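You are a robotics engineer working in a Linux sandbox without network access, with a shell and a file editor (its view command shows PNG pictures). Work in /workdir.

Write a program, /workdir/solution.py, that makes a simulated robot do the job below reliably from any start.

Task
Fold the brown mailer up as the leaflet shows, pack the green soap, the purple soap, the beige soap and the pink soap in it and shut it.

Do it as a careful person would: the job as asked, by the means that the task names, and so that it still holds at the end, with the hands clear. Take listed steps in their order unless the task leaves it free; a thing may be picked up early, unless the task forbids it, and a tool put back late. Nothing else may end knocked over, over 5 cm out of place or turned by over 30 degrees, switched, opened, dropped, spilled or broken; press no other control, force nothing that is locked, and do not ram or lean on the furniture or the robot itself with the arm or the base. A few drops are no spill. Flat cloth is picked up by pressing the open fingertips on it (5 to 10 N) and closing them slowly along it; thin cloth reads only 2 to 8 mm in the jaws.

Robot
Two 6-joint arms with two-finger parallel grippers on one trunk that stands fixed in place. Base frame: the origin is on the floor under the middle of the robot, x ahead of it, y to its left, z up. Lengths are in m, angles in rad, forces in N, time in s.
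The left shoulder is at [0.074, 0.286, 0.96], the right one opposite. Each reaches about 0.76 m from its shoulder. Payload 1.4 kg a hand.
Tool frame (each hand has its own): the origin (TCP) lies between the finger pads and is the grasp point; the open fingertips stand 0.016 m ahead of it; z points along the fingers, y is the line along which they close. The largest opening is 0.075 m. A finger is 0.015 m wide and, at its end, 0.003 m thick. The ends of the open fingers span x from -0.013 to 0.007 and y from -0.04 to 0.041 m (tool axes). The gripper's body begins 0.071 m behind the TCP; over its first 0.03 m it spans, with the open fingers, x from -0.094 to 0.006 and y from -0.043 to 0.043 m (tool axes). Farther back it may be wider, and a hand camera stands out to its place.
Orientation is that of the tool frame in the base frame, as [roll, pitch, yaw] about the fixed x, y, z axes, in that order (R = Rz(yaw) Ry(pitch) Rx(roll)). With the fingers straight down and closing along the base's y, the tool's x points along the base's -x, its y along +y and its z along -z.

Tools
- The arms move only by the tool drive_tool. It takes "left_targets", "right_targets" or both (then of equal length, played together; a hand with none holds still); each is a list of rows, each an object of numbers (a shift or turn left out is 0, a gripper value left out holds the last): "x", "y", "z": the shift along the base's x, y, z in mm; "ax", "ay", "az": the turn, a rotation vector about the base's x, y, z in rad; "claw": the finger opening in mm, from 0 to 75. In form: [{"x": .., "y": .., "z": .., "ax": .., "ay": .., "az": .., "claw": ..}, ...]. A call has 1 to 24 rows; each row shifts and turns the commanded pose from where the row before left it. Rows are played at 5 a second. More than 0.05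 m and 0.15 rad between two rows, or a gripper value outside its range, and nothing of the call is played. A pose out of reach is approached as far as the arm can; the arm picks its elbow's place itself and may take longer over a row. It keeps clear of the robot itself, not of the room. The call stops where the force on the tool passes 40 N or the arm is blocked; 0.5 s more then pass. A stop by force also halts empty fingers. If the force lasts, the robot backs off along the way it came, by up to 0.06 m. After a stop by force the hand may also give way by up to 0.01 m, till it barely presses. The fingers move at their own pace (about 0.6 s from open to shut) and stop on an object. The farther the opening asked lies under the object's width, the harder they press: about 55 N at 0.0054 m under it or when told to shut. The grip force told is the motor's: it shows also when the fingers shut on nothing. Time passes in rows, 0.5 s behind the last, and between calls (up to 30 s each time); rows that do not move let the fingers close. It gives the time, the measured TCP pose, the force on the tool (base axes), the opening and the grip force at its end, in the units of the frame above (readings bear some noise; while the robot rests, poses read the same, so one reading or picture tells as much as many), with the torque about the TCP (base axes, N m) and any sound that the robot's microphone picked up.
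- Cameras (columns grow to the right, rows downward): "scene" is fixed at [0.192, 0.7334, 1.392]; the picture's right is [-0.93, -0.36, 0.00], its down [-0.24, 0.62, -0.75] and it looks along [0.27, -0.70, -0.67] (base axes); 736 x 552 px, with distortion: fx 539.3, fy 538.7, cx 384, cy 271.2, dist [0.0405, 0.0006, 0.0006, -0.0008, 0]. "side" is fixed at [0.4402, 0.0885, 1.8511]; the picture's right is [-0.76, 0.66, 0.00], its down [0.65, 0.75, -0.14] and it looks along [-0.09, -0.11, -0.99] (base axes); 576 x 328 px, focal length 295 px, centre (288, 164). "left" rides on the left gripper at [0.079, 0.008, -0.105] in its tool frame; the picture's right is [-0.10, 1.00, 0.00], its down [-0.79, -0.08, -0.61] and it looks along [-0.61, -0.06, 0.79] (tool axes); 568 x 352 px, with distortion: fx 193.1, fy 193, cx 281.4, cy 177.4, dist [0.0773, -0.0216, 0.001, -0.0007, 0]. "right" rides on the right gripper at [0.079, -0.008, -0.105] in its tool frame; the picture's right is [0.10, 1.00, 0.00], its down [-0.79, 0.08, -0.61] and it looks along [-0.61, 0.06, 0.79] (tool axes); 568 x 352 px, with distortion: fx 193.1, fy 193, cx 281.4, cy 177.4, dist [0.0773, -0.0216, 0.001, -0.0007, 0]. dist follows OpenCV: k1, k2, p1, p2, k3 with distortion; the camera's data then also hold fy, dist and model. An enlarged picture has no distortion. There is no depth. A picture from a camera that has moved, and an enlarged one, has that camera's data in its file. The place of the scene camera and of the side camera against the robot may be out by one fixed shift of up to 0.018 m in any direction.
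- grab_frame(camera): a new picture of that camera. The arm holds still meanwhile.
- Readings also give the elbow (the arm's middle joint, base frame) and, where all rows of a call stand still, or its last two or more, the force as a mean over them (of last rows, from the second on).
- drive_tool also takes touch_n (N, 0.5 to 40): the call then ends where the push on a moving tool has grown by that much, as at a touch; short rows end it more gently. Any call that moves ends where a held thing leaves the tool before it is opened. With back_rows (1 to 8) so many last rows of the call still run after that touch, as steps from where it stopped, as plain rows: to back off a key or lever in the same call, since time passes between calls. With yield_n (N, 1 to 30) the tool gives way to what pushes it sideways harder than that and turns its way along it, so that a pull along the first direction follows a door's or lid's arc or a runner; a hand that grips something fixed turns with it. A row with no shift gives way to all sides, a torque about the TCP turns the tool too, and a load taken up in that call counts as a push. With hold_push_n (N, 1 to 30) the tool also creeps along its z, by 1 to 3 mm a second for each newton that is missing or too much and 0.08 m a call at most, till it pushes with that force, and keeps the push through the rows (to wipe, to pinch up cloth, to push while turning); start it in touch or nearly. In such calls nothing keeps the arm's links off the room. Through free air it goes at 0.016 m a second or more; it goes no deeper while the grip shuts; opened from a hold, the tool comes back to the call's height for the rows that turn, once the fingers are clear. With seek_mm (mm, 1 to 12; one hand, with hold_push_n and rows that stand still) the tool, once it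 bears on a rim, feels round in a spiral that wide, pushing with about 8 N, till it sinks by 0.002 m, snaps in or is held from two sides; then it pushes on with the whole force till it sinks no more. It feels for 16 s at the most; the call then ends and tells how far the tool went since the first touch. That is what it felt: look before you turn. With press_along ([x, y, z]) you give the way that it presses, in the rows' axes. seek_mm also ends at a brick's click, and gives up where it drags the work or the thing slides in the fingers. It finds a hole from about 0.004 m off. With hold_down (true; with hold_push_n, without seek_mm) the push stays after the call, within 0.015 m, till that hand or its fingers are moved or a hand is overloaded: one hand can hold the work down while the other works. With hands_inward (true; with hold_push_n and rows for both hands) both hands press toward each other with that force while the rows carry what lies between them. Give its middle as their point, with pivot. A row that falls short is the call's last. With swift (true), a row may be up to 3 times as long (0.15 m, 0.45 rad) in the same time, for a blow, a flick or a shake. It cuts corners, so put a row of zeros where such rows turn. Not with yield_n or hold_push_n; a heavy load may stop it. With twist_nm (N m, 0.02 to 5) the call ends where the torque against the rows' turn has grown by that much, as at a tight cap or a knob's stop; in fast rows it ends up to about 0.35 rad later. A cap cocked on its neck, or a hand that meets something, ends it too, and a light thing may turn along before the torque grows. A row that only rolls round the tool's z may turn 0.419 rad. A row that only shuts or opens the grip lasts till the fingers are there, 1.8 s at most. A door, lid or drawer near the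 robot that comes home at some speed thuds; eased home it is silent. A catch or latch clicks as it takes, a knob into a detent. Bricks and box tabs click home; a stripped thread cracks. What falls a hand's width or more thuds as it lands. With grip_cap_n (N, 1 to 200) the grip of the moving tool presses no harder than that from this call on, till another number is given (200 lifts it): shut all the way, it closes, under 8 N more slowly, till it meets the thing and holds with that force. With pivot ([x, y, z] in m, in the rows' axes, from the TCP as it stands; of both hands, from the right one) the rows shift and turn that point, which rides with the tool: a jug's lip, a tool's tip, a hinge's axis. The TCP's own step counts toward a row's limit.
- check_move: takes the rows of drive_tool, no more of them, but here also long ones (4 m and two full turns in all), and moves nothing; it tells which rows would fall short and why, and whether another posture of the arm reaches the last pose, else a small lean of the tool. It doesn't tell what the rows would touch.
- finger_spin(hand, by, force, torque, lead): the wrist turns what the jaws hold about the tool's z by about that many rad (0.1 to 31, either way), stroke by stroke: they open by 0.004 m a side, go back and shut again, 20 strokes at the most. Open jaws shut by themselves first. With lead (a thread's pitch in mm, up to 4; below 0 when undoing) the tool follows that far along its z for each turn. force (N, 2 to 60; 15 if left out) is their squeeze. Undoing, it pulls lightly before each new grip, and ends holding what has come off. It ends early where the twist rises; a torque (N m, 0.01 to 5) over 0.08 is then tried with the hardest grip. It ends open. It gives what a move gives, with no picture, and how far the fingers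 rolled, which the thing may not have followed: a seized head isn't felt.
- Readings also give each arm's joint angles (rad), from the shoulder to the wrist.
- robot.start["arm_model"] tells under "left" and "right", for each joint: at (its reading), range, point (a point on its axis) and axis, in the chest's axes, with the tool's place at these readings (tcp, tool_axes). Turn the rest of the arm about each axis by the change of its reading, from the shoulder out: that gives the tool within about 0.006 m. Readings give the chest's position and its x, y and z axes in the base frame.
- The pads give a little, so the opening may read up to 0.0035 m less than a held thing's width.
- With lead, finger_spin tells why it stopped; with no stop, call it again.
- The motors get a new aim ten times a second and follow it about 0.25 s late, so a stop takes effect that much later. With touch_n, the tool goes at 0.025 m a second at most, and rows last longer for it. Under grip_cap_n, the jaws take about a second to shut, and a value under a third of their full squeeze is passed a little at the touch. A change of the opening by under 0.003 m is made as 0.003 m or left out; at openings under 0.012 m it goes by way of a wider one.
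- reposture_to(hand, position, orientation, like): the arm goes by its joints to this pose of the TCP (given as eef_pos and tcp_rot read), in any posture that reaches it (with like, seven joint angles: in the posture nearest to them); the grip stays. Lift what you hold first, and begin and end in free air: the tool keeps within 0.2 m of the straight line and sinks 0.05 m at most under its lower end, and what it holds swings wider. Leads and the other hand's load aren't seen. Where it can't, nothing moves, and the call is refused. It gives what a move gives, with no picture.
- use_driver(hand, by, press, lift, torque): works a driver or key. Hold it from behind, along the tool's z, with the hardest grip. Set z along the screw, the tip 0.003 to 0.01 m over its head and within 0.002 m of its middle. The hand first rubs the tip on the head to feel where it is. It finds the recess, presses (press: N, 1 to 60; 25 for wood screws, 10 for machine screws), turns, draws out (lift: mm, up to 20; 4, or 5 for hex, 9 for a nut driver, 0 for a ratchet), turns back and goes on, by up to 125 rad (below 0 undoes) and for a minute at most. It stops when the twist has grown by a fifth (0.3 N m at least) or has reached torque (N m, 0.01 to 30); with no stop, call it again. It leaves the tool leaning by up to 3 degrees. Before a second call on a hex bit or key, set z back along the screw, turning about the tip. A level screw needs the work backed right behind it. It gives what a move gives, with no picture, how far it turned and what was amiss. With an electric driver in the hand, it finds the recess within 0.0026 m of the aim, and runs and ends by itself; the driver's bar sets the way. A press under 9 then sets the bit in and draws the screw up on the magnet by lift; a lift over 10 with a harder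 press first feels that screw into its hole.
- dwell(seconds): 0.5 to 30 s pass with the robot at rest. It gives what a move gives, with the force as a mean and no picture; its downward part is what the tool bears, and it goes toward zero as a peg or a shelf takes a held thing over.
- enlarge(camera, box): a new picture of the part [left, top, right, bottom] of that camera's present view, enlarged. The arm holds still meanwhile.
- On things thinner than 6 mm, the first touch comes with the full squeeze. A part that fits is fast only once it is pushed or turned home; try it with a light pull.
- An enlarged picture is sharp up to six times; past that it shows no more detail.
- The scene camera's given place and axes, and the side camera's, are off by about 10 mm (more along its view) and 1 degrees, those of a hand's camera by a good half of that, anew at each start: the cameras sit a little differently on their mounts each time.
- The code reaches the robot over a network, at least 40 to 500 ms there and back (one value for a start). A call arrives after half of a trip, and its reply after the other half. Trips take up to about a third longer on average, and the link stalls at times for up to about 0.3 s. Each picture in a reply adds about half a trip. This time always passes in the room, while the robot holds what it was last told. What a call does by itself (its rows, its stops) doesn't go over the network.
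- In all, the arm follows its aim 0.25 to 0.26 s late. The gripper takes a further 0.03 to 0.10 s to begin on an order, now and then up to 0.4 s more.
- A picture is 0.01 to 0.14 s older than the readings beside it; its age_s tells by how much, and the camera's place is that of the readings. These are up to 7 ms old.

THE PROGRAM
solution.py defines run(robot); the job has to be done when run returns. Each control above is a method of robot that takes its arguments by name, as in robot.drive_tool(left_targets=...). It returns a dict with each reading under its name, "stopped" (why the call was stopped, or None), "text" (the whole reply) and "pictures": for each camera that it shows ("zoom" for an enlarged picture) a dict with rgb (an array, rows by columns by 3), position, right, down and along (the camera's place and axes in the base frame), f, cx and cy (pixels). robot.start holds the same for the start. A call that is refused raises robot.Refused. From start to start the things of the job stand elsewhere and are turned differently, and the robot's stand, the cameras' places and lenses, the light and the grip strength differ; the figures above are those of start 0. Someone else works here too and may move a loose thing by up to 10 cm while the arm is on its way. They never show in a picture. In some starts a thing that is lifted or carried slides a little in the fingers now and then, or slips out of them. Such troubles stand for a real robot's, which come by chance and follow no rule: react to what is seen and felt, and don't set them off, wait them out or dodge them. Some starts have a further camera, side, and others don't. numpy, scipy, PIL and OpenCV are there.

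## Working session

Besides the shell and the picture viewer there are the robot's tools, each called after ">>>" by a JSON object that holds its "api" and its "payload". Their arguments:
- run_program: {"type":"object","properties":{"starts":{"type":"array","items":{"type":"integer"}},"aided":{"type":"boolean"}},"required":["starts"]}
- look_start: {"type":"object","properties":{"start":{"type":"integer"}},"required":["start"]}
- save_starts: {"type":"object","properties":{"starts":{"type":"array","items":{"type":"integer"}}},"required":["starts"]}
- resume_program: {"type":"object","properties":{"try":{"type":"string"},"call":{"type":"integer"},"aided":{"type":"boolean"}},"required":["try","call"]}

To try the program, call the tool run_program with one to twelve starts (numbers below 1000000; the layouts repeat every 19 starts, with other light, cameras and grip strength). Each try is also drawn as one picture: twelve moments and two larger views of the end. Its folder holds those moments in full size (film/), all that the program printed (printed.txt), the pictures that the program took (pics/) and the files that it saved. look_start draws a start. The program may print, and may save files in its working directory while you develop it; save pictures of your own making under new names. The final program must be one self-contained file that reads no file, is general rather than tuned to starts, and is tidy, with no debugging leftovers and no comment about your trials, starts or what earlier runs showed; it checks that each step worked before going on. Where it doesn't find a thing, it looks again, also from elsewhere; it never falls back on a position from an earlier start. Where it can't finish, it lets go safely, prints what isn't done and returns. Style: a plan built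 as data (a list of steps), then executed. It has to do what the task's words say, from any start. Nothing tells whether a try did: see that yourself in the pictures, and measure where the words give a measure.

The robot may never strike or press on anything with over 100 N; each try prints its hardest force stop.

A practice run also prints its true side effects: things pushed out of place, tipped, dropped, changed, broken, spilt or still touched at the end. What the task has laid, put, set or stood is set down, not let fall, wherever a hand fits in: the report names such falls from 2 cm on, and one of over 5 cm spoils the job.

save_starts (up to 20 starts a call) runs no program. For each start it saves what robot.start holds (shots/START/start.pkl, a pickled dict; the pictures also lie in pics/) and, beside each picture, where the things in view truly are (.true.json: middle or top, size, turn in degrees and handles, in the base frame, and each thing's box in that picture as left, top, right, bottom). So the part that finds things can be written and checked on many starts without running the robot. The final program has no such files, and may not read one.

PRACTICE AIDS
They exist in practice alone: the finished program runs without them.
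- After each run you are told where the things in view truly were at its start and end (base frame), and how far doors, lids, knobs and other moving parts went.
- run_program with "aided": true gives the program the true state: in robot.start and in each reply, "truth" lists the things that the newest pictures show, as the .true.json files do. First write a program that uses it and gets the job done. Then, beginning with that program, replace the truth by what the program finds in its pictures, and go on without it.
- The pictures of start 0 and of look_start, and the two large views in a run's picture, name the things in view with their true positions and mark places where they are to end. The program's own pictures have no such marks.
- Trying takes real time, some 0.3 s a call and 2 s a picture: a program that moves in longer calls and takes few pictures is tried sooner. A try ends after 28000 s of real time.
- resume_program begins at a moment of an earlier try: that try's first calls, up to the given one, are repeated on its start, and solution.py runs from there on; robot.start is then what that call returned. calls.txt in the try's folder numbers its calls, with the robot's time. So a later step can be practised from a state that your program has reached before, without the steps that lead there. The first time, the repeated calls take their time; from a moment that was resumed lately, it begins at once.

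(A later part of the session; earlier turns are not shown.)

```bash
cd /workdir && cat dev/track.py
```

```text
# ---------------------------------------------------------------- finding the cameras, the hands and the mailer

def edge_search(image, uv, normals, reach, blur, hidden=None):
    """Along each normal, within reach pixels: where the image falls most steeply, and by how much."""
    most = np.ceil(np.max(reach)) + 1
    steps = np.arange(-most, most + 0.1, 0.5 if most < 10 else 1)
    grid = uv[:, None] + steps[:, None] * normals[:, None]
    fall = -np.gradient(sample(cv2.GaussianBlur(image, (0, 0), blur), grid), steps, axis=1) * (blur + 0.6)
    away = steps / np.reshape(reach, (-1, 1))
    fall *= np.where(np.abs(away) <= 1, 1 - 0.4 * away ** 2, 0)
    if hidden is not None:
        fall *= sample(hidden, grid) < 0.1
    return peak(fall, steps)


def picture_normals(view, camera, points, tangents, outward):
    """The points' pixels, and there the unit normals of their edges, on the outward side."""
    uv = view.project(points, camera)
    along = view.project(points + tangents * MM, camera) - uv
    normals = unit(along[:, ::-1] * [1, -1])
    return uv, normals * np.sign((normals * (view.project(points + outward * MM, camera) - uv)).sum(1))[:, None]


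def find_mount(nominal, shots):
    """The hand camera's pose in its tool frame, from the fingers' outlines in pictures at several openings."""
    z = np.r_[np.linspace(-36, 10, 24), 15]
    is_tip = np.tile(z > 14, 2)
    side, z = np.repeat([1, -1], len(z)), np.tile(z, 2)
    thickness = np.interp(z, PAD_Z, PAD_THICKNESS) * np.where(is_tip, 0.5, 1)
    mount, spread = nominal, np.array([0.005, 0.005, 0.01, 0.008, 0.008, 0.008])
    for reach in (22, 14, 8, 5, 4, 3, 3):
        seen = []
        for view, opening in shots:
            points = np.column_stack([6 + 0 * z, side * (opening / MM / 2 + thickness), z]) * MM
            slope = (np.interp(z + 1, PAD_Z, PAD_THICKNESS) - thickness) * side
            uv, normals = picture_normals(view, mount, points, np.column_stack([0 * z, slope, 1 + 0 * z]), side[:, None] * EY)
            normals[is_tip] = unit(uv[is_tip] - view.project(points[is_tip] - [0, 0, 2 * MM], mount))
            darkness = -np.minimum(view.rgb.max(2), 2 * np.median(view.rgb[-25:, 200:360].max(2)) + 60)
            offset, strength = edge_search(darkness, uv, normals, np.where(is_tip, 2 * reach, reach), 0.7)
            good = (strength > 6) & (~is_tip | (reach < 10))
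            seen.append((view, points[good], (uv + offset[:, None] * normals)[good], normals[good] * (1 + is_tip[good, None])))

        def misfit(d):
            off = [((view.project(p, nudge(nominal, d)) - uv) * n).sum(1) / (0.12 * reach) for view, p, uv, n in seen]
            return np.concatenate(off + [d / spread])
        begin = np.r_[(inv(nominal) @ mount)[:3, 3], rotvec((inv(nominal) @ mount)[:3, :3])]
        fit = least_squares(misfit, begin, loss="soft_l1" if reach > 6 else "cauchy", x_scale=0.003)
        mount = nudge(nominal, fit.x)
    return mount, np.sum(np.abs(fit.fun[:-6]) < 2.5) / len(z) / len(shots)


def tints(rgb):
    """For each pixel, how warm and how green its colour is, whatever its brightness."""
    sharp, soft = (np.log(cv2.GaussianBlur(rgb, (0, 0), blur) + 8) for blur in (0.7, 1.3))
    return np.dstack([sharp[..., 0] - sharp[..., 2], soft @ np.float32([-0.5, 1, -0.5])])


class Sight:
    """A hand camera's picture, sorted into card, other things, and what the robot itself may hide."""

    def __init__(self, arm, view, other):
        self.arm, self.view, self.tints = arm, view, tints(view.rgb)
        self.brown = view.rgb[..., 0] - view.rgb[..., 2]
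        self.hidden = np.ones_like(self.brown)
        self.hidden[3:-3, 3:-3] = 0
        own = shape(arm.opening).skin
        points = np.vstack([apply(arm.pose(), own[own[:, 2] > -0.095]), arm_cloud(other, other.pose()[None], other.opening)])
        local = apply(inv(self.camera()), points)
        for uv, depth in zip(view.pixels(local), local[:, 2]):
            if depth > 0.02:
                cv2.circle(self.hidden, (round(uv[0]), round(uv[1])), round(2 + 0.008 * view.focal[0] / depth), 1, -1)
        tint = arm.card_tint
        if tint is None:
            tint = np.median(self.tints[self.tints[..., 0] >= min(np.median(self.tints[..., 0]) + 0.35, self.tints[..., 0].max())], 0)
        warmer, greener = np.moveaxis(self.tints - tint.astype(np.float32), -1, 0)
        self.card = np.clip(1.5 + warmer / 0.28, 0, 1) * (np.abs(greener) < 0.11)

    def camera(self):
        return self.arm.pose() @ self.arm.mount

    def silhouette(self, frames, scale, camera=None):
        """The part of the picture, at this scale, that the mailer would fill."""
        local = inv(self.camera() if camera is None else camera) @ frames
        T = local[BLANK.rim_owner]
        points = turned(T[:, :3, :3], BLANK.rim) + T[:, :3, 3]
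        mask = np.zeros((self.view.size[::-1] * scale).astype(int), np.uint8)
        for face in (-HALF_CARD, HALF_CARD) if scale > 1 else (0,):
            p = points + face * T[:, :3, 2]
            uv = np.round(((self.view.pixels(p) + 0.5) * scale - 0.5) * 16).astype(np.int32)
            for rim, ahead in zip(np.split(uv, BLANK.rim_ends), np.split(p[:, 2] > 0.015, BLANK.rim_ends)):
                if ahead.sum() > 2:
                    cv2.fillPoly(mask, [rim[ahead]], 1, shift=4)
        return mask

    def gains(self, frames):
        """At half the scale, what it speaks for a model that it covers each pixel."""
        _, blobs = cv2.connectedComponents((self.card > 0.5).astype(np.uint8))
        own = np.isin(blobs, blobs[self.silhouette(frames, 1) > 0])
        gain = (self.card * (1 + 0.8 * own) - 1) * (1 - self.hidden)
        return 4 * cv2.resize(gain.astype(np.float32), None, fx=0.5, fy=0.5, interpolation=cv2.INTER_AREA)


class Tracker:
    """A Kalman filter over the errors of both arms, the mailer's place and its folds, fed with its silhouettes."""

    MAILER, PLACE, FOLDS = slice(2 * ERRORS, None), slice(2 * ERRORS, 2 * ERRORS + 3), slice(2 * ERRORS + 3, None)

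    def __init__(self, arms):
        self.arms = arms
        self.state = np.r_[ERROR_MEAN, ERROR_MEAN, np.zeros(3 + len(BLANK.names))]
        self.cov = np.diag(np.r_[ERROR_SPREAD, ERROR_SPREAD, 0.03, 0.03, 0.1, np.zeros(len(BLANK.names))] ** 2)
        self.slots = {hand: np.arange(ERRORS) + i * ERRORS for i, hand in enumerate(HANDS)}
        self.last = {hand: arm.q for hand, arm in arms.items()}
        self.locked = np.arange(len(BLANK.names)) == 0
        self.adopt(self.state)

    def adopt(self, state):
        self.state, self.place, self.folds = state, state[self.PLACE], state[self.FOLDS]
        for hand, arm in self.arms.items():
            arm.errors = state[self.slots[hand][0]:self.slots[hand][-1] + 1]

    def box(self):
        return on_table(*self.place)

    def frames(self, folds=None):
        return BLANK.frames(self.box(), self.folds if folds is None else folds)

    def doubt(self, slid=0, creases=(), by=8 * DEG):
        """Allow for the mailer having slid and turned, and for these creases having changed."""
        spread = np.zeros(len(self.state))
        spread[self.PLACE] = slid, slid, 10 * slid
        spread[self.FOLDS][list(creases)] = by
        spread[self.FOLDS][self.locked] = 0
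        self.cov = self.cov + np.diag(spread ** 2)

    def lock(self, creases, angles):
        """These creases can't move any more."""
        self.folds[creases], self.locked[creases] = angles, True
        slots = self.FOLDS.start + np.array(creases)
        self.cov[slots], self.cov[:, slots] = 0, 0

    def age(self, arm):
        """What was left over of an arm's error fades as its posture changes."""
        kept = np.exp(-0.05 - norm(arm.q - self.last[arm.hand]) / 0.6)
        slots, self.last[arm.hand] = self.slots[arm.hand][LEFTOVER], arm.q
        self.state[slots] *= kept
        self.cov[slots] *= kept
        self.cov[:, slots] *= kept
        self.cov[slots, slots] += (1 - kept ** 2) * ERROR_SPREAD[LEFTOVER] ** 2

    def search(self, sights, creases):
        """Shift the mailer and swing these creases till it covers the card in the pictures; gives how well it does.
        What is far from what was expected needs the more evidence, the surer that was."""
        expected, spread = self.state[self.MAILER].copy(), np.sqrt(np.diag(self.cov)[self.MAILER])
        spread = np.maximum(spread, np.r_[5 * MM, 5 * MM, np.full(len(spread) - 2, 2 * DEG)])
        seen = [(sight, sight.camera(), sight.gains(self.frames())) for sight in sights]

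        def worth(x):
            frames = BLANK.frames(on_table(*x[:3]), x[3:])
            covered = sum(gain[sight.silhouette(frames, 0.5, camera) > 0].sum() for sight, camera, gain in seen)
            return covered - 45 * np.log1p(((x - expected) / spread) ** 2).sum()
        best, most = expected, worth(expected)
        for step, swings in ((16, ()), (6, np.arange(0, 170, 14)), (3, (-8, -4, 4, 8)), (1.5, (-3, 3))):
            for i in [0, 1, 2, 0, 1] + [3 + crease for crease in creases if not self.locked[crease]]:
                values = best[i] + step * np.array([-3, -2, -1, 1, 2, 3]) * (MM if i < 2 else 0.5 * DEG)
                if i > 2:
                    values = np.array(swings) * DEG + best[i] * (step < 6)
                for value in values:
                    tried = np.where(np.arange(len(best)) == i, value, best)
                    if (found := worth(tried)) > most:
                        best, most = tried, found
        jumps = np.r_[np.zeros(2 * ERRORS), np.minimum(np.abs(best - expected), 3 * spread)]
        self.state[self.MAILER], self.cov = best, self.cov + np.diag(jumps ** 2)
        return most

    def outline(self, sight):
        """The mailer's outline as the camera should see it: pixels, normals, and how each moves with the state."""
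        arm, view, camera, frames = sight.arm, sight.view, sight.camera(), self.frames()
        own = np.tile(np.nonzero(~BLANK.at_root)[0], 2)
        owner = BLANK.owner[own]
        R = frames[owner, :3, :3]
        points, along = turned(R, BLANK.points[own]) + frames[owner, :3, 3], turned(R, np.cross(BLANK.normals[own], EZ))
        aside = np.cross(along, unit(camera[:3, 3] - points)) * np.repeat([1, -1], len(own) // 2)[:, None]
        broadside, aside = norm(aside), unit(aside)
        faces = R[:, :, 2] * np.sign((R[:, :, 2] * aside).sum(1))[:, None]
        points = points + HALF_CARD * np.where((BLANK.beyond[own] < 0)[:, None], faces, aside)
        uv, normals = picture_normals(view, camera, points, along, aside)
        mask = sight.silhouette(frames, 2).astype(np.float32)
        keep = view.holds(uv) & (sample(sight.hidden, uv) < 0.1) & (broadside > 0.35)
        for beyond in (0.9, 2, 3.5):
            keep &= sample(mask, 2 * (uv + beyond * normals) + 0.5) < 0.5
        points, uv, normals, owner = points[keep], uv[keep], normals[keep], owner[keep]
        slope = np.column_stack([((view.project(points + 1e-5 * e, camera) - uv) * normals).sum(1) / 1e-5 for e in np.eye(3)])
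        lines = np.hstack([slope, np.cross(points, slope)])
        H = np.zeros((len(points), len(self.state)))
        for slot, change in zip(self.slots[arm.hand], np.eye(ERRORS) * 1e-5):
            motion = arm.pose(arm.errors + change) @ arm.mount @ inv(camera)
            H[:, slot] = -lines @ np.r_[motion[:3, 3], rotvec(motion[:3, :3])] / 1e-5
        H[:, self.PLACE] = np.column_stack([slope[:, :2], lines @ np.r_[np.cross(frames[0, :3, 3], EZ), EZ]])
        hinges, ways = BLANK.hinges(frames)
        H[:, self.FOLDS] = lines @ np.hstack([np.cross(hinges, ways), ways]).T * BLANK.carries.T[owner]
        return uv, normals, H

    def fit(self, sights):
        """Suit the state to the outlines in the pictures; gives the share of them that is found where it should be."""
        prior, prior_cov = self.state.copy(), self.cov
        for most in (20, 12, 8, 5, 3, 3):
            rows = []
            for sight in sights:
                uv, normals, H = self.outline(sight)
                if len(uv):
                    reach = np.minimum(most, 3 + 3 * np.sqrt(((H @ prior_cov) * H).sum(1)))
                    image = sight.brown if most < 5 else 20 * sight.card
                    offset, strength = edge_search(image, uv, normals, reach, 0.7 + most / 30, sight.hidden)
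                    inner, outer = (sample(sight.card, uv + (offset + k)[:, None] * normals) for k in (-1.5, 3))
                    rows.append((H, offset, reach, (strength > 2.5) & (inner > 0.3) & (outer < 0.5)))
            if not rows:
                return 0
            H, offset, reach, found = map(np.concatenate, zip(*rows))
            wanted, change, noise = offset + H @ (self.state - prior), self.state - prior, 0.2 + reach / 8
            for slack in (3, 2, 1, 1):
                weights = found / (1 + ((wanted - H @ change) / noise / slack) ** 2) ** 2 / (3 * noise) ** 2
                cov = np.linalg.solve(np.eye(len(prior)) + prior_cov @ (H.T * weights) @ H, prior_cov)
                change = cov @ (H.T * weights) @ wanted
            self.adopt(prior + change)
        self.cov = (cov + cov.T) / 2
        return np.sum(found & (np.abs(wanted - H @ change) < 1.3)) / max(len(found), 40)

    def update(self, sights, creases=()):
        """Take in pictures, after these creases may have swung; tells whether the mailer was made out in them."""
        for sight in sights:
            self.age(sight.arm)
        state, cov = self.state.copy(), self.cov
        self.search(sights, creases)
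        self.share = self.fit(sights)
        if self.share < 0.7:
            self.adopt(state)
            self.cov = cov
            return False
        for sight in sights:
            inside = cv2.erode(sight.silhouette(self.frames(), 1), np.ones((5, 5))) > sight.hidden
            if sight.arm.card_tint is None and inside.sum() > 500:
                sight.arm.card_tint = np.median(sight.tints[inside], 0)
        return True
```

```bash
cd /workdir && cat dev/bench.py
```

```text
# ---------------------------------------------------------------- choosing hands and postures

TURNS = np.array([rot(EZ * way) @ rot(EY * tilt) @ rot(EZ * roll) @ axes(-EZ, -EX)
                  for tilt in np.arange(0, 73, 12) * DEG
                  for way in np.arange(0, 360 if tilt else 1, 22.5) * DEG
                  for roll in np.arange(0, 360, 22.5) * DEG])
PARKED = {hand: frame(axes(-EZ, -EX), (0.3, 0.45 * side, 1.0)) for hand, side in zip(HANDS, (1, -1))}
TIP_MIDDLE = np.array([0.5, 0, 16]) * MM
NOTHING = np.array([[0, 0, -9.0]])
GRIP_LEAVE, GRIP_OPENING, CARD_GRIP, HOLDING_PUSH = 42 * MM, 16 * MM, 200, 12


def finger_corners(depth):
    """Corners of the shut fingers, at their end and depth behind it, from the middle of their end."""
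    return np.array([[x, side * (1.65 * MM + 0.176 * d), -d] for d in (0, depth)
                     for x in (5.5 * MM, -5.5 * MM - 0.92 * d) for side in (1, -1)])


def touching(turns, point, way, depth=0):
    """Tool poses whose shut fingers end at the point and reach just as far along the way as it lies."""
    ahead = (np.swapaxes(turns @ finger_corners(depth).T, -1, -2) * way[..., None, :]).sum(-1).max(-1)
    return frame(turns, point - turns @ TIP_MIDDLE - way * ahead[..., None])


def straddling(across, inward, most, step=5):
    """Turns of a hand that closes along across, with its fingers within an angle of inward."""
    return np.array([rot(across * lean) @ axes(inward, np.cross(across, inward) * flip)
                     for lean in np.arange(-most, most + 1, step) * DEG for flip in (1, -1)])


def backed(poses, distance):
    return shifted(poses, -distance * poses[..., :3, 2])


def without(cloud, points, radius=0.02):
    return cloud[cKDTree(np.reshape(points, (-1, 3))).query(cloud)[0] > radius]


class Stroke(NamedTuple):
    """A motion of one hand that can be made with the hand turned in many ways."""

    course: Callable    # turns -> the key poses, from the one that it waits in, and how well each turn suits
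    turns: np.ndarray
    scenes: list        # for each key pose, the points of the mailer that are to be kept clear of
    openings: list
    about: object = None
    press: float = 0    # how hard the hand bears down


class Choice(NamedTuple):
    score: float
    arm: Arm
    stroke: Stroke
    turn: np.ndarray

    def poses(self):
        return np.array(self.stroke.course(self.turn)[0])

    def cloud(self):
        return arm_cloud(self.arm, self.poses(), self.stroke.openings)


class Bench(Driver):
    """Both arms at the table, with what is known of the things on it."""

    def __init__(self, robot):
        super().__init__(robot)
        self.tracker = Tracker(self.arms)
        self.things = NOTHING

    def look(self, arm, guesses=({},)):
        return self.tracker.update(arm, self.shoot(arm), guesses)

    def mailer_cloud(self, folds=None):
        return BLANK.cloud(self.tracker.frames(folds))

    def swept(self, stroke):
        """Where the mailer's panels go in a stroke."""
        return np.vstack([NOTHING, without(thinned(np.vstack(stroke.scenes), 4 * MM), self.mailer_cloud(), 8 * MM)])

    def body(self, arm):
        return arm_cloud(arm, np.array([arm.pose(), arm.placed(arm.order)]), arm.opening)

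    def best(self, arm, strokes, other=NOTHING):
        """The best way for this arm to make one of the strokes, clear of all things and the other arm's cloud."""
        found = None
        for stroke in strokes:
            poses, merit = stroke.course(stroke.turns)
            poses = np.array(poses)
            qs = arm.solve(poses)
            free = leeway(qs).min(0)
            score = merit + 2.5 * np.minimum(free, 0.3) - 0.1 * norm(qs[0] - arm.q)
            ranked = [i for i in np.argsort(-score) if free[i] > 0.07 and merit[i] > -5]
            clouds = [np.vstack([scene, self.things, other]) for scene in stroke.scenes]
            for k in range(0, len(ranked), 64):
                some = np.array(ranked[k:k + 64])
                if found and score[some[0]] + 1.5 < found.score:
                    break
                told = arm.strained(poses[1:, some], -stroke.press * EZ)
                room = np.minimum(trunk_gap(apply(told, shape(stroke.openings[-1]).hull)).min((0, 2)) / (25 * MM), 2.5)
                for at, opening, cloud in zip(poses, stroke.openings, clouds):
                    if len(some):
                        room = np.minimum(room, clearance(arm, at[some], opening, cloud))
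                        some, room = some[room >= 1], room[room >= 1]
                for i, total in zip(some, score[some] + room - 1):
                    if not found or total > found.score:
                        found = Choice(total, arm, stroke, stroke.turns[i])
        return found

    def way_to(self, arm, goal, opening):
        return route(arm, goal, min(opening, arm.claw), np.vstack([self.mailer_cloud(), self.things]), self.body(self.other(arm)))

    def travel(self, arm, goal, opening):
        """Take the hand to the goal through free air; the other hand makes way if it has to."""
        try:
            way = self.way_to(arm, goal, opening)
        except Trouble:
            if self.other(arm).holds:
                raise
            self.park(self.other(arm))
            way = self.way_to(arm, goal, opening)
        arm.claw, before = min(opening, arm.claw), arm.q
        self.move(arm, way + way[-1:], pace=0.03, claws=[arm.claw] * len(way) + [opening])
        arm.learn_lags(before)

    def park(self, arm):
        self.move(arm, self.way_to(arm, PARKED[arm.hand], arm.claw), pace=0.035)

    def arrive(self, choice):
        """Bring the hand to where its stroke begins, by what its camera sees there."""
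        arm, other = choice.arm, self.other(choice.arm)
        if not other.holds and clearance(other, other.pose()[None], other.claw, np.vstack([choice.cloud(), self.swept(choice.stroke)]), False)[0] < 0.03:
            self.park(other)
        self.travel(arm, choice.poses()[0], choice.stroke.openings[0])
        self.look(arm)
        self.move(arm, choice.poses()[0], settle=1, within=2 * MM)

    def hold(self, choice):
        choice.arm.holds, choice.arm.anchor = choice.stroke.about, apply(choice.arm.reading, TIP)

    def let_go(self):
        for arm in self.arms.values():
            if arm.holds:
                arm.holds = None
                self.move(arm, arm.aim)
                self.withdraw(arm)

    def withdraw(self, arm, distance=GRIP_LEAVE):
        """Open the hand and draw it back from the card."""
        self.set_claw(arm, max(arm.claw, GRIP_OPENING))
        self.move(arm, backed(arm.aim, distance), pace=0.015)
        self.tracker.doubt(2 * MM, 1.5 * DEG)

    def grasp(self, choice):
        """Close the hand on the card; the light mailer falls in with it."""
        arm = choice.arm
        self.move(arm, choice.poses()[1], pace=0.008, settle=1)
        self.set_claw(arm, 0, grip_cap_n=CARD_GRIP)
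        self.tracker.doubt(2 * MM, 1.5 * DEG)

    def plan(self, strokes, holds):
        """The best hand and posture for one of the strokes, and for one of the holds by the other hand."""
        pairs = []
        for arm in self.arms.values():
            for stroke in strokes:
                work = self.best(arm, [stroke])
                hold = work and self.best(self.other(arm), holds, np.vstack([work.cloud(), self.swept(stroke)]))
                if work and holds and not hold:
                    fingers = shape(0).skin[shape(0).skin[:, 2] > -0.04]
                    hold = self.best(self.other(arm), holds, np.vstack([*apply(work.poses(), fingers), self.swept(stroke)]))
                    work = hold and self.best(arm, [stroke], hold.cloud())
                if work:
                    pairs.append((work.score + (0.5 * hold.score if hold else 0), work, hold))
        if not pairs:
            raise Trouble("no hand gets there")
        return max(pairs, key=lambda pair: pair[0])[1:]

    def prepare(self, strokes, holds=()):
        """Bring a hand to where one of the strokes begins, while the other has one of the holds."""
        for arm in self.arms.values():
            if arm.holds in [hold.about for hold in holds]:
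                free = [stroke for stroke in strokes if clearance(arm, arm.pose()[None], 0, self.swept(stroke))[0] >= 1]
                work = self.best(self.other(arm), free, self.body(arm))
                if work:
                    self.arrive(work)
                    return work
        self.let_go()
        work, hold = self.plan(strokes, holds)
        if hold:
            self.arrive(hold)
            self.grasp(hold)
            self.move(hold.arm, hold.poses()[1:], -HOLDING_PUSH * EZ)
            self.hold(hold)
        self.arrive(work)
        return work
```

```bash
cd /workdir && cat dev/skills.py
```

```text
# ---------------------------------------------------------------- folding

CREASE_STIFFNESS = 2.1      # N m a rad, for each m of crease
SET_SHARE, SET_START = 0.57, 10 * DEG
FRONT, BACK, LID, FLAP = (BLANK.index[name] for name in ("front wall", "back wall", "lid", "tuck flap"))
WALL = 52.1 * MM
SETTING_TIME = 12


def set_by(rest, angle):
    """Where creases come to rest once they have been bent to the angle."""
    kept = SET_SHARE * np.sign(angle) * np.maximum(np.abs(angle) - SET_START, 0)
    return np.where(angle >= rest, np.maximum(rest, kept), np.where(angle < 0, np.minimum(rest, kept), rest))


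def moments(rest, folds):
    return CREASE_STIFFNESS * BLANK.hinged * (folds - set_by(rest, folds))


class Spot:
    """A place on a panel's rim (mm, in the flat drawing), to be pushed from behind at a depth from the rim."""

    def __init__(self, x, y, depth=11):
        self.point, self.depth = np.array([x, y, 0]) * MM, depth * MM
        nearest = np.argmin(norm(BLANK.points - self.point) + BLANK.at_root)
        self.panel, self.out = BLANK.owner[nearest], BLANK.normals[nearest]
        self.creases = np.nonzero(BLANK.carries[:, self.panel])[0][1:]
        outward = BLANK.outward[self.panel]
        self.length = (self.point - BLANK.crease[self.panel]) @ outward
        self.root = frame(axes(EZ, np.cross(EZ, outward)), self.point - self.length * outward)

    def rim(self, frames):
        """The spot's place, the way out of the panel there, and the way in which it is pushed."""
        T = frames[self.panel]
        return apply(T, self.point), T[:3, :3] @ self.out, T[:3, 2]

    def levers(self, frames):
        """How the spot moves with each crease that carries it."""
        hinges, ways = BLANK.hinges(frames)
        edge, out, _ = self.rim(frames)
        return np.cross(ways, edge - self.depth / 2 * out - hinges)[self.creases]

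    def touched(self, frames, turns):
        """Tool poses in which the shut fingers reach past the rim and touch the panel, and how squarely they bear."""
        edge, out, normal = self.rim(frames)
        along, ahead = np.cross(out, normal), turns[..., 2]
        flat = unit(ahead - (ahead @ along)[..., None] * along)
        on_face = (flat @ normal > 0)[..., None]
        side = np.where(on_face, normal, np.cross(flat, along))
        return touching(turns, edge - normal * HALF_CARD + self.depth * np.where(on_face, -out, flat), side, self.depth), side @ normal


class Grip:
    """Where the fingertips lie on a panel that is held by its faces (mm, in the flat drawing), and how they point."""

    def __init__(self, x, y, inward, lean):
        self.tips, self.inward, self.lean = np.array([x, y, 0]) * MM, unit([*inward, 0]), lean
        self.panel = BLANK.panel_at(self.tips)


FRONT_GRIPS = [Grip(x, -85, (0, 1), 54) for x in (30, -30, 55, -55)]
EAR_GRIPS = {side: [Grip(s * x, y, (-s, -1.1), 15) for x, y in ((112, 85), (112, 89), (108, 90))] for side, s in SIDES.items()}
FLAP_GRIPS = [Grip(x, 238, (0, -1), 60) for x in (0, 40, -40)]
ALL_GRIPS = FRONT_GRIPS + FLAP_GRIPS + sum(EAR_GRIPS.values(), [])
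SIDE_PARTS = ("outer wall", "wall top", "inner wall", "front ear", "back ear")
ROLL = np.array([(87, 88, 60, -2, 0), (68, 84, 60, -3, -1), (55, 72, 60, -3, -3), (50, 55, 60, -3, -5), (51, 44, 54, -3, -5),
                 (55, 35, 38, -3, -4), (60, 28, 29, -3, -5), (67, 20, 22, -2, -10), (80, 17, 8, 0, 0)])
TUCK = np.array([(50, 52), (53, 75), (53, 95), (55, 110), (63, 110), (70, 107)]) * DEG
FRONT_RIM = [Spot(x, -108.3) for x in (25, -25, 56, -56)]


class Folder(Bench):
    """The ways in which the hands work the card."""

    def calibrate(self):
        """Find where each hand's camera sits."""
        for arm, side in zip(self.arms.values(), (1, -1)):
            self.restart(arm)
            self.move(arm, frame(axes(-EZ, -EX), (0.4, 0.24 * side, 0.93)), pace=0.03)
            shots = []
            for opening in (0.075, 0.05, 0.025):
                self.set_claw(arm, opening)
                shots.append((self.shoot(arm), arm.opening))
            arm.mount, share = find_mount(MOUNTS[arm.hand], shots)
            if share < 0.6:
                raise Trouble(f"the {arm.hand} camera doesn't show its fingers")

    def folded(self, name, angle):
        folds = self.tracker.folds.copy()
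        folds[BLANK.index[name]] = angle
        return folds

    def measure(self, arm, guesses, creases, slid=2 * MM):
        """Look at the mailer after these creases were worked; the guesses are at all its folds."""
        self.tracker.doubt(slid, 8 * slid, {BLANK.names[i]: 8 * DEG for i in creases})
        return self.look(arm, [{BLANK.names[i]: folds[i] for i in creases} for folds in guesses])

    def pinching(self, spot, heel, tilts, widths):
        """One finger stands heel behind the spot's crease, and the hand leans back about it."""
        foot = np.array([0, heel, HALF_CARD])
        above = EZ * (0.015 + spot.length * np.sin(self.tracker.folds[spot.panel]))

        def course(turns):
            poses = [about(foot + 2 * MM * EY, -EX, tilt) @ touching(turns, foot - EY * width / 2, -EZ) for tilt, width in zip(tilts, widths)]
            return self.tracker.box() @ spot.root @ np.array([shifted(poses[0], above), *poses]), -4 * turns[..., 2, 2] - 4
        scene = without(self.mailer_cloud()[BLANK.skin_owner != spot.panel], apply(self.tracker.box() @ spot.root, foot), 0.07)
        return Stroke(course, straddling(EY, -EZ, 35), [scene] * (len(widths) + 1), [widths[0], *widths], press=20)

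    def pinch(self, spots, top, setting=0):
        """Take a panel a stretch further toward the angle top, between one finger on its rim and one behind its crease."""
        rest, panel, length = self.tracker.folds.copy(), spots[0].panel, spots[0].length
        flat, heel = rest[panel] < 8 * DEG, min(46 * MM, 67 * MM - length * np.cos(rest[panel]))
        tilts = np.linspace(-2, 36 if flat else 46, 5) * DEG
        angles = tilts + np.arcsin(np.minimum(np.sin(rest[panel]) + heel / length * np.sin(tilts), max(0.85, np.sin(rest[panel]))))
        if angles[-1] - tilts[-1] > 50 * DEG:
            angles = np.r_[angles, np.linspace(angles[-1], top if heel > 36 * MM else 130 * DEG, 4)[1:]]
            tilts = np.r_[tilts, [tilts[-1]] * 3]
        across = angles - tilts
        widths = np.where(across < np.pi / 2, heel * np.cos(tilts) + length * np.cos(across), heel * np.sin(angles) / np.sin(np.maximum(across, 1)))
        widths = np.r_[widths[0] + 7 * MM, widths - MM]
        work = self.prepare([self.pinching(spot, heel, np.r_[tilts[0], tilts], widths) for spot in spots])
        arm, poses = work.arm, work.poses()
        self.move(arm, poses[1], pace=0.008)
        poses = shifted(poses, self.land(arm) * EZ)
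        self.move(arm, poses[2], -9 * EZ, claws=widths[1] - 5 * MM * flat, grip_cap_n=9 if flat else 30)
        self.set_claw(arm, arm.claw)
        if flat:
            self.move(arm, poses[2], -20 * EZ)
            self.set_claw(arm, widths[1] - 14 * MM, grip_cap_n=6)
        self.move(arm, poses[2:], np.outer(np.interp(angles / DEG, [120, 150], [-20, -24]), EZ), claws=None if flat else widths[1:])
        self.probe(arm, 'up')
        if angles[-1] == top and setting:
            self.call("dwell", seconds=setting)
        self.move(arm, poses[:1:-1][1:], -7 * EZ, claws=np.minimum(widths[::-1][1:-1] + 8 * MM, widths[0]))
        self.move(arm, poses[0], claws=widths[0])
        self.measure(arm, [set_by(rest, self.folded(BLANK.names[panel], angles[-1])), rest], np.nonzero(BLANK.carries[panel])[0], 5 * MM)

    def land(self, arm):
        """Bear lightly on what lies under the fingertips; gives how much higher it lies than was thought."""
        self.move(arm, arm.aim, -6 * EZ)
        return min(max(arm.miss()[2], -3 * MM), 4 * MM)

    def gripped(self, grip, states, turns):
        local = frame(turns, grip.tips - turns @ TIP)
        return [self.tracker.frames(folds)[grip.panel] @ local for folds in states]

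    def gripping(self, grip, states, press, rest=None):
        """The stroke that takes a panel by its faces and follows it through these folds, to leave it at rest."""
        def course(turns):
            poses = self.gripped(grip, states(), turns)
            left = [] if rest is None else [backed(self.gripped(grip, [rest], turns)[0], GRIP_LEAVE)]
            return [backed(poses[0], GRIP_LEAVE), *poses, *left], turns[..., 2] @ grip.inward
        held = [self.mailer_cloud(folds)[BLANK.skin_owner != grip.panel] for folds in states()]
        left = [] if rest is None else [self.mailer_cloud(rest)]
        openings = [GRIP_OPENING] * 2 + [4 * MM] * (len(held) - 1) + [GRIP_OPENING] * len(left)
        return Stroke(course, straddling(EZ, grip.inward, grip.lean, 3), [self.mailer_cloud(), *held, *left], openings, grip, press)

    def through(self, stages, step):
        """The folds at every step of the way through the stages, which give angles (degrees) by crease; how hard
        the hand is to bear down in each; and where the creases come to rest afterwards."""
        states, presses, rest = [self.tracker.folds.copy()], [0], self.tracker.folds.copy()
        for angles, press in stages:
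            goal = states[-1].copy()
            goal[[BLANK.index[name] for name in angles]] = np.array(list(angles.values())) * DEG
            count = 2 + int(np.abs(goal - states[-1]).max() / step)
            states += list(np.linspace(states[-1], goal, count)[1:])
            presses += list(np.linspace(presses[-1], press, count)[1:])
            rest = set_by(rest, goal)
        return states, presses, rest

    def twist(self, grips, stages, holds=(), keep=False, setting=0):
        """Bend creases through the stages by a grip on a panel that they carry."""
        before = self.tracker.folds.copy()
        keys, presses, rest = self.through(stages, 45 * DEG)
        work = self.prepare([self.gripping(grip, lambda: keys, max(presses), None if keep else rest) for grip in grips], holds)
        arm, grip = work.arm, work.stroke.about
        self.grasp(work)
        states, presses, _ = self.through(stages, 8 * DEG)
        moved = np.nonzero(BLANK.carries[:, grip.panel])[0][1:]
        self.move(arm, self.gripped(grip, states, work.turn), np.outer(presses, -EZ))
        self.probe(arm, 'twisted')
        if keep:
            self.hold(work)
            self.tracker.folds[:] = states[-1]
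            return self.tracker.doubt(5 * MM, 3 * DEG, {BLANK.names[i]: 6 * DEG for i in moved})
        if setting:
            self.call("dwell", seconds=setting)
        self.move(arm, self.gripped(grip, np.linspace(states[-1], rest, 8), work.turn), min(presses[-1], 3) * -EZ)
        self.withdraw(arm)
        self.measure(arm, [rest, before], moved)

    def holds(self, grips):
        return [self.gripping(grip, lambda: [self.tracker.folds], HOLDING_PUSH) for grip in grips]

    def front_holds(self):
        return self.holds(FRONT_GRIPS)

    def pressing(self, x, y, opening=0.07):
        """The stroke that stands the open fingertips on the base, to both sides of the place x, y (mm)."""
        place = np.array([x * MM, y * MM, HALF_CARD])

        def course(turns):
            pose = self.tracker.box() @ touching(turns, place, -EZ)
            feet = np.abs(place) + np.abs(turns[..., 1]) * opening / 2
            return [shifted(backed(pose, 0.012), 0.012 * EZ), pose], np.where((feet[..., 0] < 0.08) & (feet[..., 1] < 0.05), -turns[..., 2, 2], -9)
        turns = np.vstack([straddling(rot(EZ * way) @ EX, -EZ, 45, 15) for way in np.arange(0, 180, 15) * DEG])
        return Stroke(course, turns, [self.mailer_cloud()[BLANK.skin_owner > 0]] * 2, [opening] * 2, None, HOLDING_PUSH)

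    def carrying(self, hold, places):
        """A hold on the mailer that goes on to take it through these places."""
        motions = [on_table(*place) @ inv(self.tracker.box()) for place in places]

        def course(turns):
            poses, merit = hold.course(turns)
            return [*poses, *(motion @ poses[-1] for motion in motions)], merit
        return hold._replace(course=course, scenes=hold.scenes + [NOTHING] * len(places), openings=hold.openings + hold.openings[-1:] * len(places))

    def carry(self, places):
        """Slide the mailer along the places, as far as one hand can take it."""
        self.let_go()
        gripped = self.tracker.folds[FRONT] > 60 * DEG
        holds = self.front_holds() if gripped else [self.pressing(x, y) for x, y in ((0, 10), (-40, 0), (40, 0))]
        for count in range(len(places), 0, -1):
            found = [self.best(arm, [self.carrying(hold, places[:count]) for hold in holds]) for arm in self.arms.values()]
            if any(found):
                break
        else:
            raise Trouble("no hand can move the mailer")
        work = max(filter(None, found), key=lambda choice: choice.score)
        arm, before = work.arm, self.tracker.place.copy()
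        self.arrive(work)
        if gripped:
            self.grasp(work)
        else:
            self.move(arm, work.poses()[1], pace=0.008)
            self.move(arm, shifted(arm.aim, self.land(arm) * EZ), -HOLDING_PUSH * EZ)
        held = inv(self.tracker.box()) @ arm.aim
        self.move(arm, [on_table(*place) @ held for place in places[:count]], arm.force)
        self.tracker.place[:] = places[count - 1]
        self.move(arm, arm.aim)
        self.withdraw(arm)
        self.measure(arm, [self.tracker.folds], [], 6 * MM)

    def pushing(self, spot, states, merit=0, press=0):
        """The stroke that pushes a panel at the spot through these folds."""
        edge, out, normal = spot.rim(self.tracker.frames(states[0]))

        def course(turns):
            turns = self.tracker.box()[:3, :3] @ turns
            poses, square = zip(*(spot.touched(self.tracker.frames(folds), turns) for folds in states))
            _, out, normal = spot.rim(self.tracker.frames(states[0]))
            back = 0.025 * out + 0.02 * EZ if edge[2] < TABLE + 0.013 else -0.014 * normal - (0.008 + spot.depth / 2) * turns[..., 2]
            return [shifted(poses[0], back), *poses], merit + 2 * np.mean(square, 0) - 9 * (np.min(square, 0) < 0.6)
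        scenes = [without(self.mailer_cloud(folds), spot.rim(self.tracker.frames(folds))[0], spot.depth + 0.009) for folds in states]
        return Stroke(course, TURNS, scenes[:1] + scenes, [0] * (len(scenes) + 1), spot, press)

    def push(self, work, states, rest, load=1):
        """Lead the pushing hand through these folds, after the hand that holds the mailer if that gives way."""
        arm, spot, holder = work.arm, work.stroke.about, self.other(work.arm)
        poses, forces = [], []
        for folds in states:
            frames = self.tracker.frames(folds)
            levers, wanted = spot.levers(frames), moments(rest, folds)[spot.creases]
            worked = spot.creases[-2:] if spot.panel == FLAP else spot.creases[np.abs(wanted) > 1e-6][-1:]
            rows = np.isin(spot.creases, worked)
            poses.append(spot.touched(frames, self.tracker.box()[:3, :3] @ work.turn)[0])
            forces.append(load * np.linalg.lstsq(levers[rows], wanted[rows], rcond=None)[0] if rows.any() else np.zeros(3))
        self.move(arm, shifted(np.array(poses), holder.gave()), forces, pace=0.008)
        arm.aim = shifted(poses[-1], holder.gave())
        self.settle(arm, 2 * (load > 0), 2 * MM)

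    def slip_under(self, work, lift):
        """The holding hand lifts the mailer by its front wall, so that this hand's fingers get under it."""
        holder = self.other(work.arm)
        held, push = holder.aim, holder.force
        self.move(holder, [held, shifted(held, lift * EZ)])
        self.move(work.arm, work.poses()[1], pace=0.008, settle=1)
        self.move(holder, [held, held], [0 * EZ, push])

    def bend(self, name, spots, angle, holds, lift=None, setting=0):
        """Push the named crease to the angle, at one of the spots, and let it go."""
        crease, before = BLANK.index[name], self.tracker.folds.copy()
        low = spots[0].rim(self.tracker.frames())[0][2] < TABLE + 0.012
        start = self.folded(name, before[crease] + low * 0.011 / norm(spots[0].levers(self.tracker.frames())[list(spots[0].creases).index(crease)]))
        end = self.folded(name, angle)
        keys = np.linspace(start, end, 2 + int((angle - start[crease]) / (30 * DEG)))
        work = self.prepare([self.pushing(spot, keys, -0.2 * k) for k, spot in enumerate(spots)], holds)
        arm, spot = work.arm, work.stroke.about
        if low:
            self.slip_under(work, lift)
        else:
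            self.move(arm, work.poses()[1], pace=0.008)
        for a, b in zip(keys, keys[1:]):
            self.push(work, np.linspace(a, b, 4)[1:], before)
            self.probe(arm, f'{b[crease] / DEG:.0f} miss{arm.miss() / MM} holder{self.other(arm).gave() / MM}')
        if setting:
            self.call("dwell", seconds=setting)
        rest = set_by(before, end)
        self.push(work, np.linspace(end, rest, 6)[1:], before, 0)
        self.move(arm, self.pushing(spot, [rest]).course(work.turn)[0][0])
        self.measure(arm, [rest, before], spot.creases)

    def rolled(self, side, folds):
        folds = folds.copy()
        folds[[BLANK.index[f"{side} {name}"] for name in SIDE_PARTS]] = np.pi / 2
        return folds

    def rolling(self, side, y, folds):
        """The stroke that pushes a side wall up, rolls its inner wall over and squeezes the two together."""
        s, outer = SIDES[side], folds[BLANK.index[f"{side} outer wall"]]
        rising = [(93 + 108 * np.cos(a), 108 * np.sin(a) - 20, 60) for a in np.linspace(outer, 85 * DEG, 3)]
        path = np.array([np.add(rising[0], (14, 0, 0)), *rising, *ROLL[:, :3]]) * MM

        def course(turns):
            return [self.tracker.box() @ touching(turns, np.array([s * (x + opening / 2), y * MM, z]), -EZ) for x, z, opening in path], -turns[..., 2, 2]
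        own = np.isin(BLANK.skin_owner, [BLANK.index[f"{side} {name}"] for name in SIDE_PARTS])
        scenes = [self.mailer_cloud(folds)] + [self.mailer_cloud(folds)[~own]] * (len(path) - 1)
        return Stroke(course, straddling(EX, -EZ, 45), scenes, list(path[:, 2]), side)

    def roll(self, side, holds):
        work = self.prepare([self.rolling(side, y, self.tracker.folds) for y in (-20, -5, 10)], holds)
        arm, poses, openings = work.arm, work.poses(), work.stroke.openings
        outward = self.tracker.box()[:3, 0] * SIDES[side]
        pushes = np.vstack([[[0, 0], [0, 0], [-1, 0], [-1.5, 0]], ROLL[:, 3:]]) @ [outward, EZ]
        for a, b in ((1, 5), (5, 8), (8, 11), (11, 12)):
            self.move(arm, poses[a:b], pushes[a:b], pace=0.008, claws=openings[a:b], grip_cap_n=CARD_GRIP)
            self.probe(arm, 'roll')
        self.heard.clear()
        for lean in (5, 7, 9):
            self.move(arm, poses[-1], claws=3 * MM)
            self.set_claw(arm, 3 * MM)
            self.probe(arm, 'squeezed')
            arm.aim = arm.pose()
            self.move(arm, arm.aim, lean * (outward - EZ))
            self.set_claw(arm, 12 * MM)
            self.probe(arm, 'eased')
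            if self.heard.count("click") >= 2:
                break
        self.move(arm, arm.aim, claws=0.022)
        self.withdraw(arm, 0.06)
        self.measure(arm, [self.rolled(side, self.tracker.folds)], [BLANK.index[f"{side} {name}"] for name in SIDE_PARTS])

    def lidded(self, lid, flap):
        folds = self.folded("lid", lid)
        folds[FLAP] = flap
        return folds

    def tuck(self):
        """One hand backs the mailer at the lid's hinge, the other folds the flap in behind the front wall."""
        rest = self.tracker.folds.copy()
        keys = [rest] + [self.lidded(max(lid, rest[LID]), max(flap, rest[FLAP])) for lid, flap in TUCK]
        self.let_go()
        work, hold = self.plan([self.pushing(Spot(x, 264.6, 19), keys) for x in (0, 20, -20)],
                               [self.pushing(Spot(x, 108.3), [rest]) for x in (0, 20, -20)])
        arm, holder = work.arm, hold.arm
        self.arrive(hold)
        self.move(holder, hold.poses()[1], pace=0.006)
        self.hold(hold)
        self.probe(holder, 'held')
        self.arrive(work)
        self.move(arm, work.poses()[1], pace=0.008)
        for a, b in zip(keys, keys[1:]):
            self.push(work, np.linspace(a, b, 3)[1:], rest)
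            self.probe(arm, f'{b[[LID, FLAP]] / DEG} miss{arm.miss() / MM} holder{holder.gave() / MM}')
        self.move(arm, arm.aim)
        self.move(arm, backed(arm.aim, 0.03))
        self.probe(arm, 'off')
        self.let_go()
        self.measure(arm, [self.lidded(TUCK[-1, 0], 102 * DEG), set_by(rest, keys[-1])], [LID, FLAP])

    def press_lid(self):
        work = self.prepare([self.pushing(Spot(x, 217.6, 15), [self.tracker.folds, self.lidded(90 * DEG, 90 * DEG)], press=HOLDING_PUSH) for x in (0, 20, -20)])
        arm = work.arm
        self.move(arm, work.poses()[1:], [0 * EZ, -4 * EZ], pace=0.008)
        self.probe(arm, 'down')
        self.move(arm, arm.aim, -10 * EZ)
        self.probe(arm, 'pressed')
        self.move(arm, shifted(arm.aim, 0.05 * EZ))
        self.measure(arm, [self.lidded(90 * DEG, 90 * DEG), self.tracker.folds], [LID, FLAP])
```

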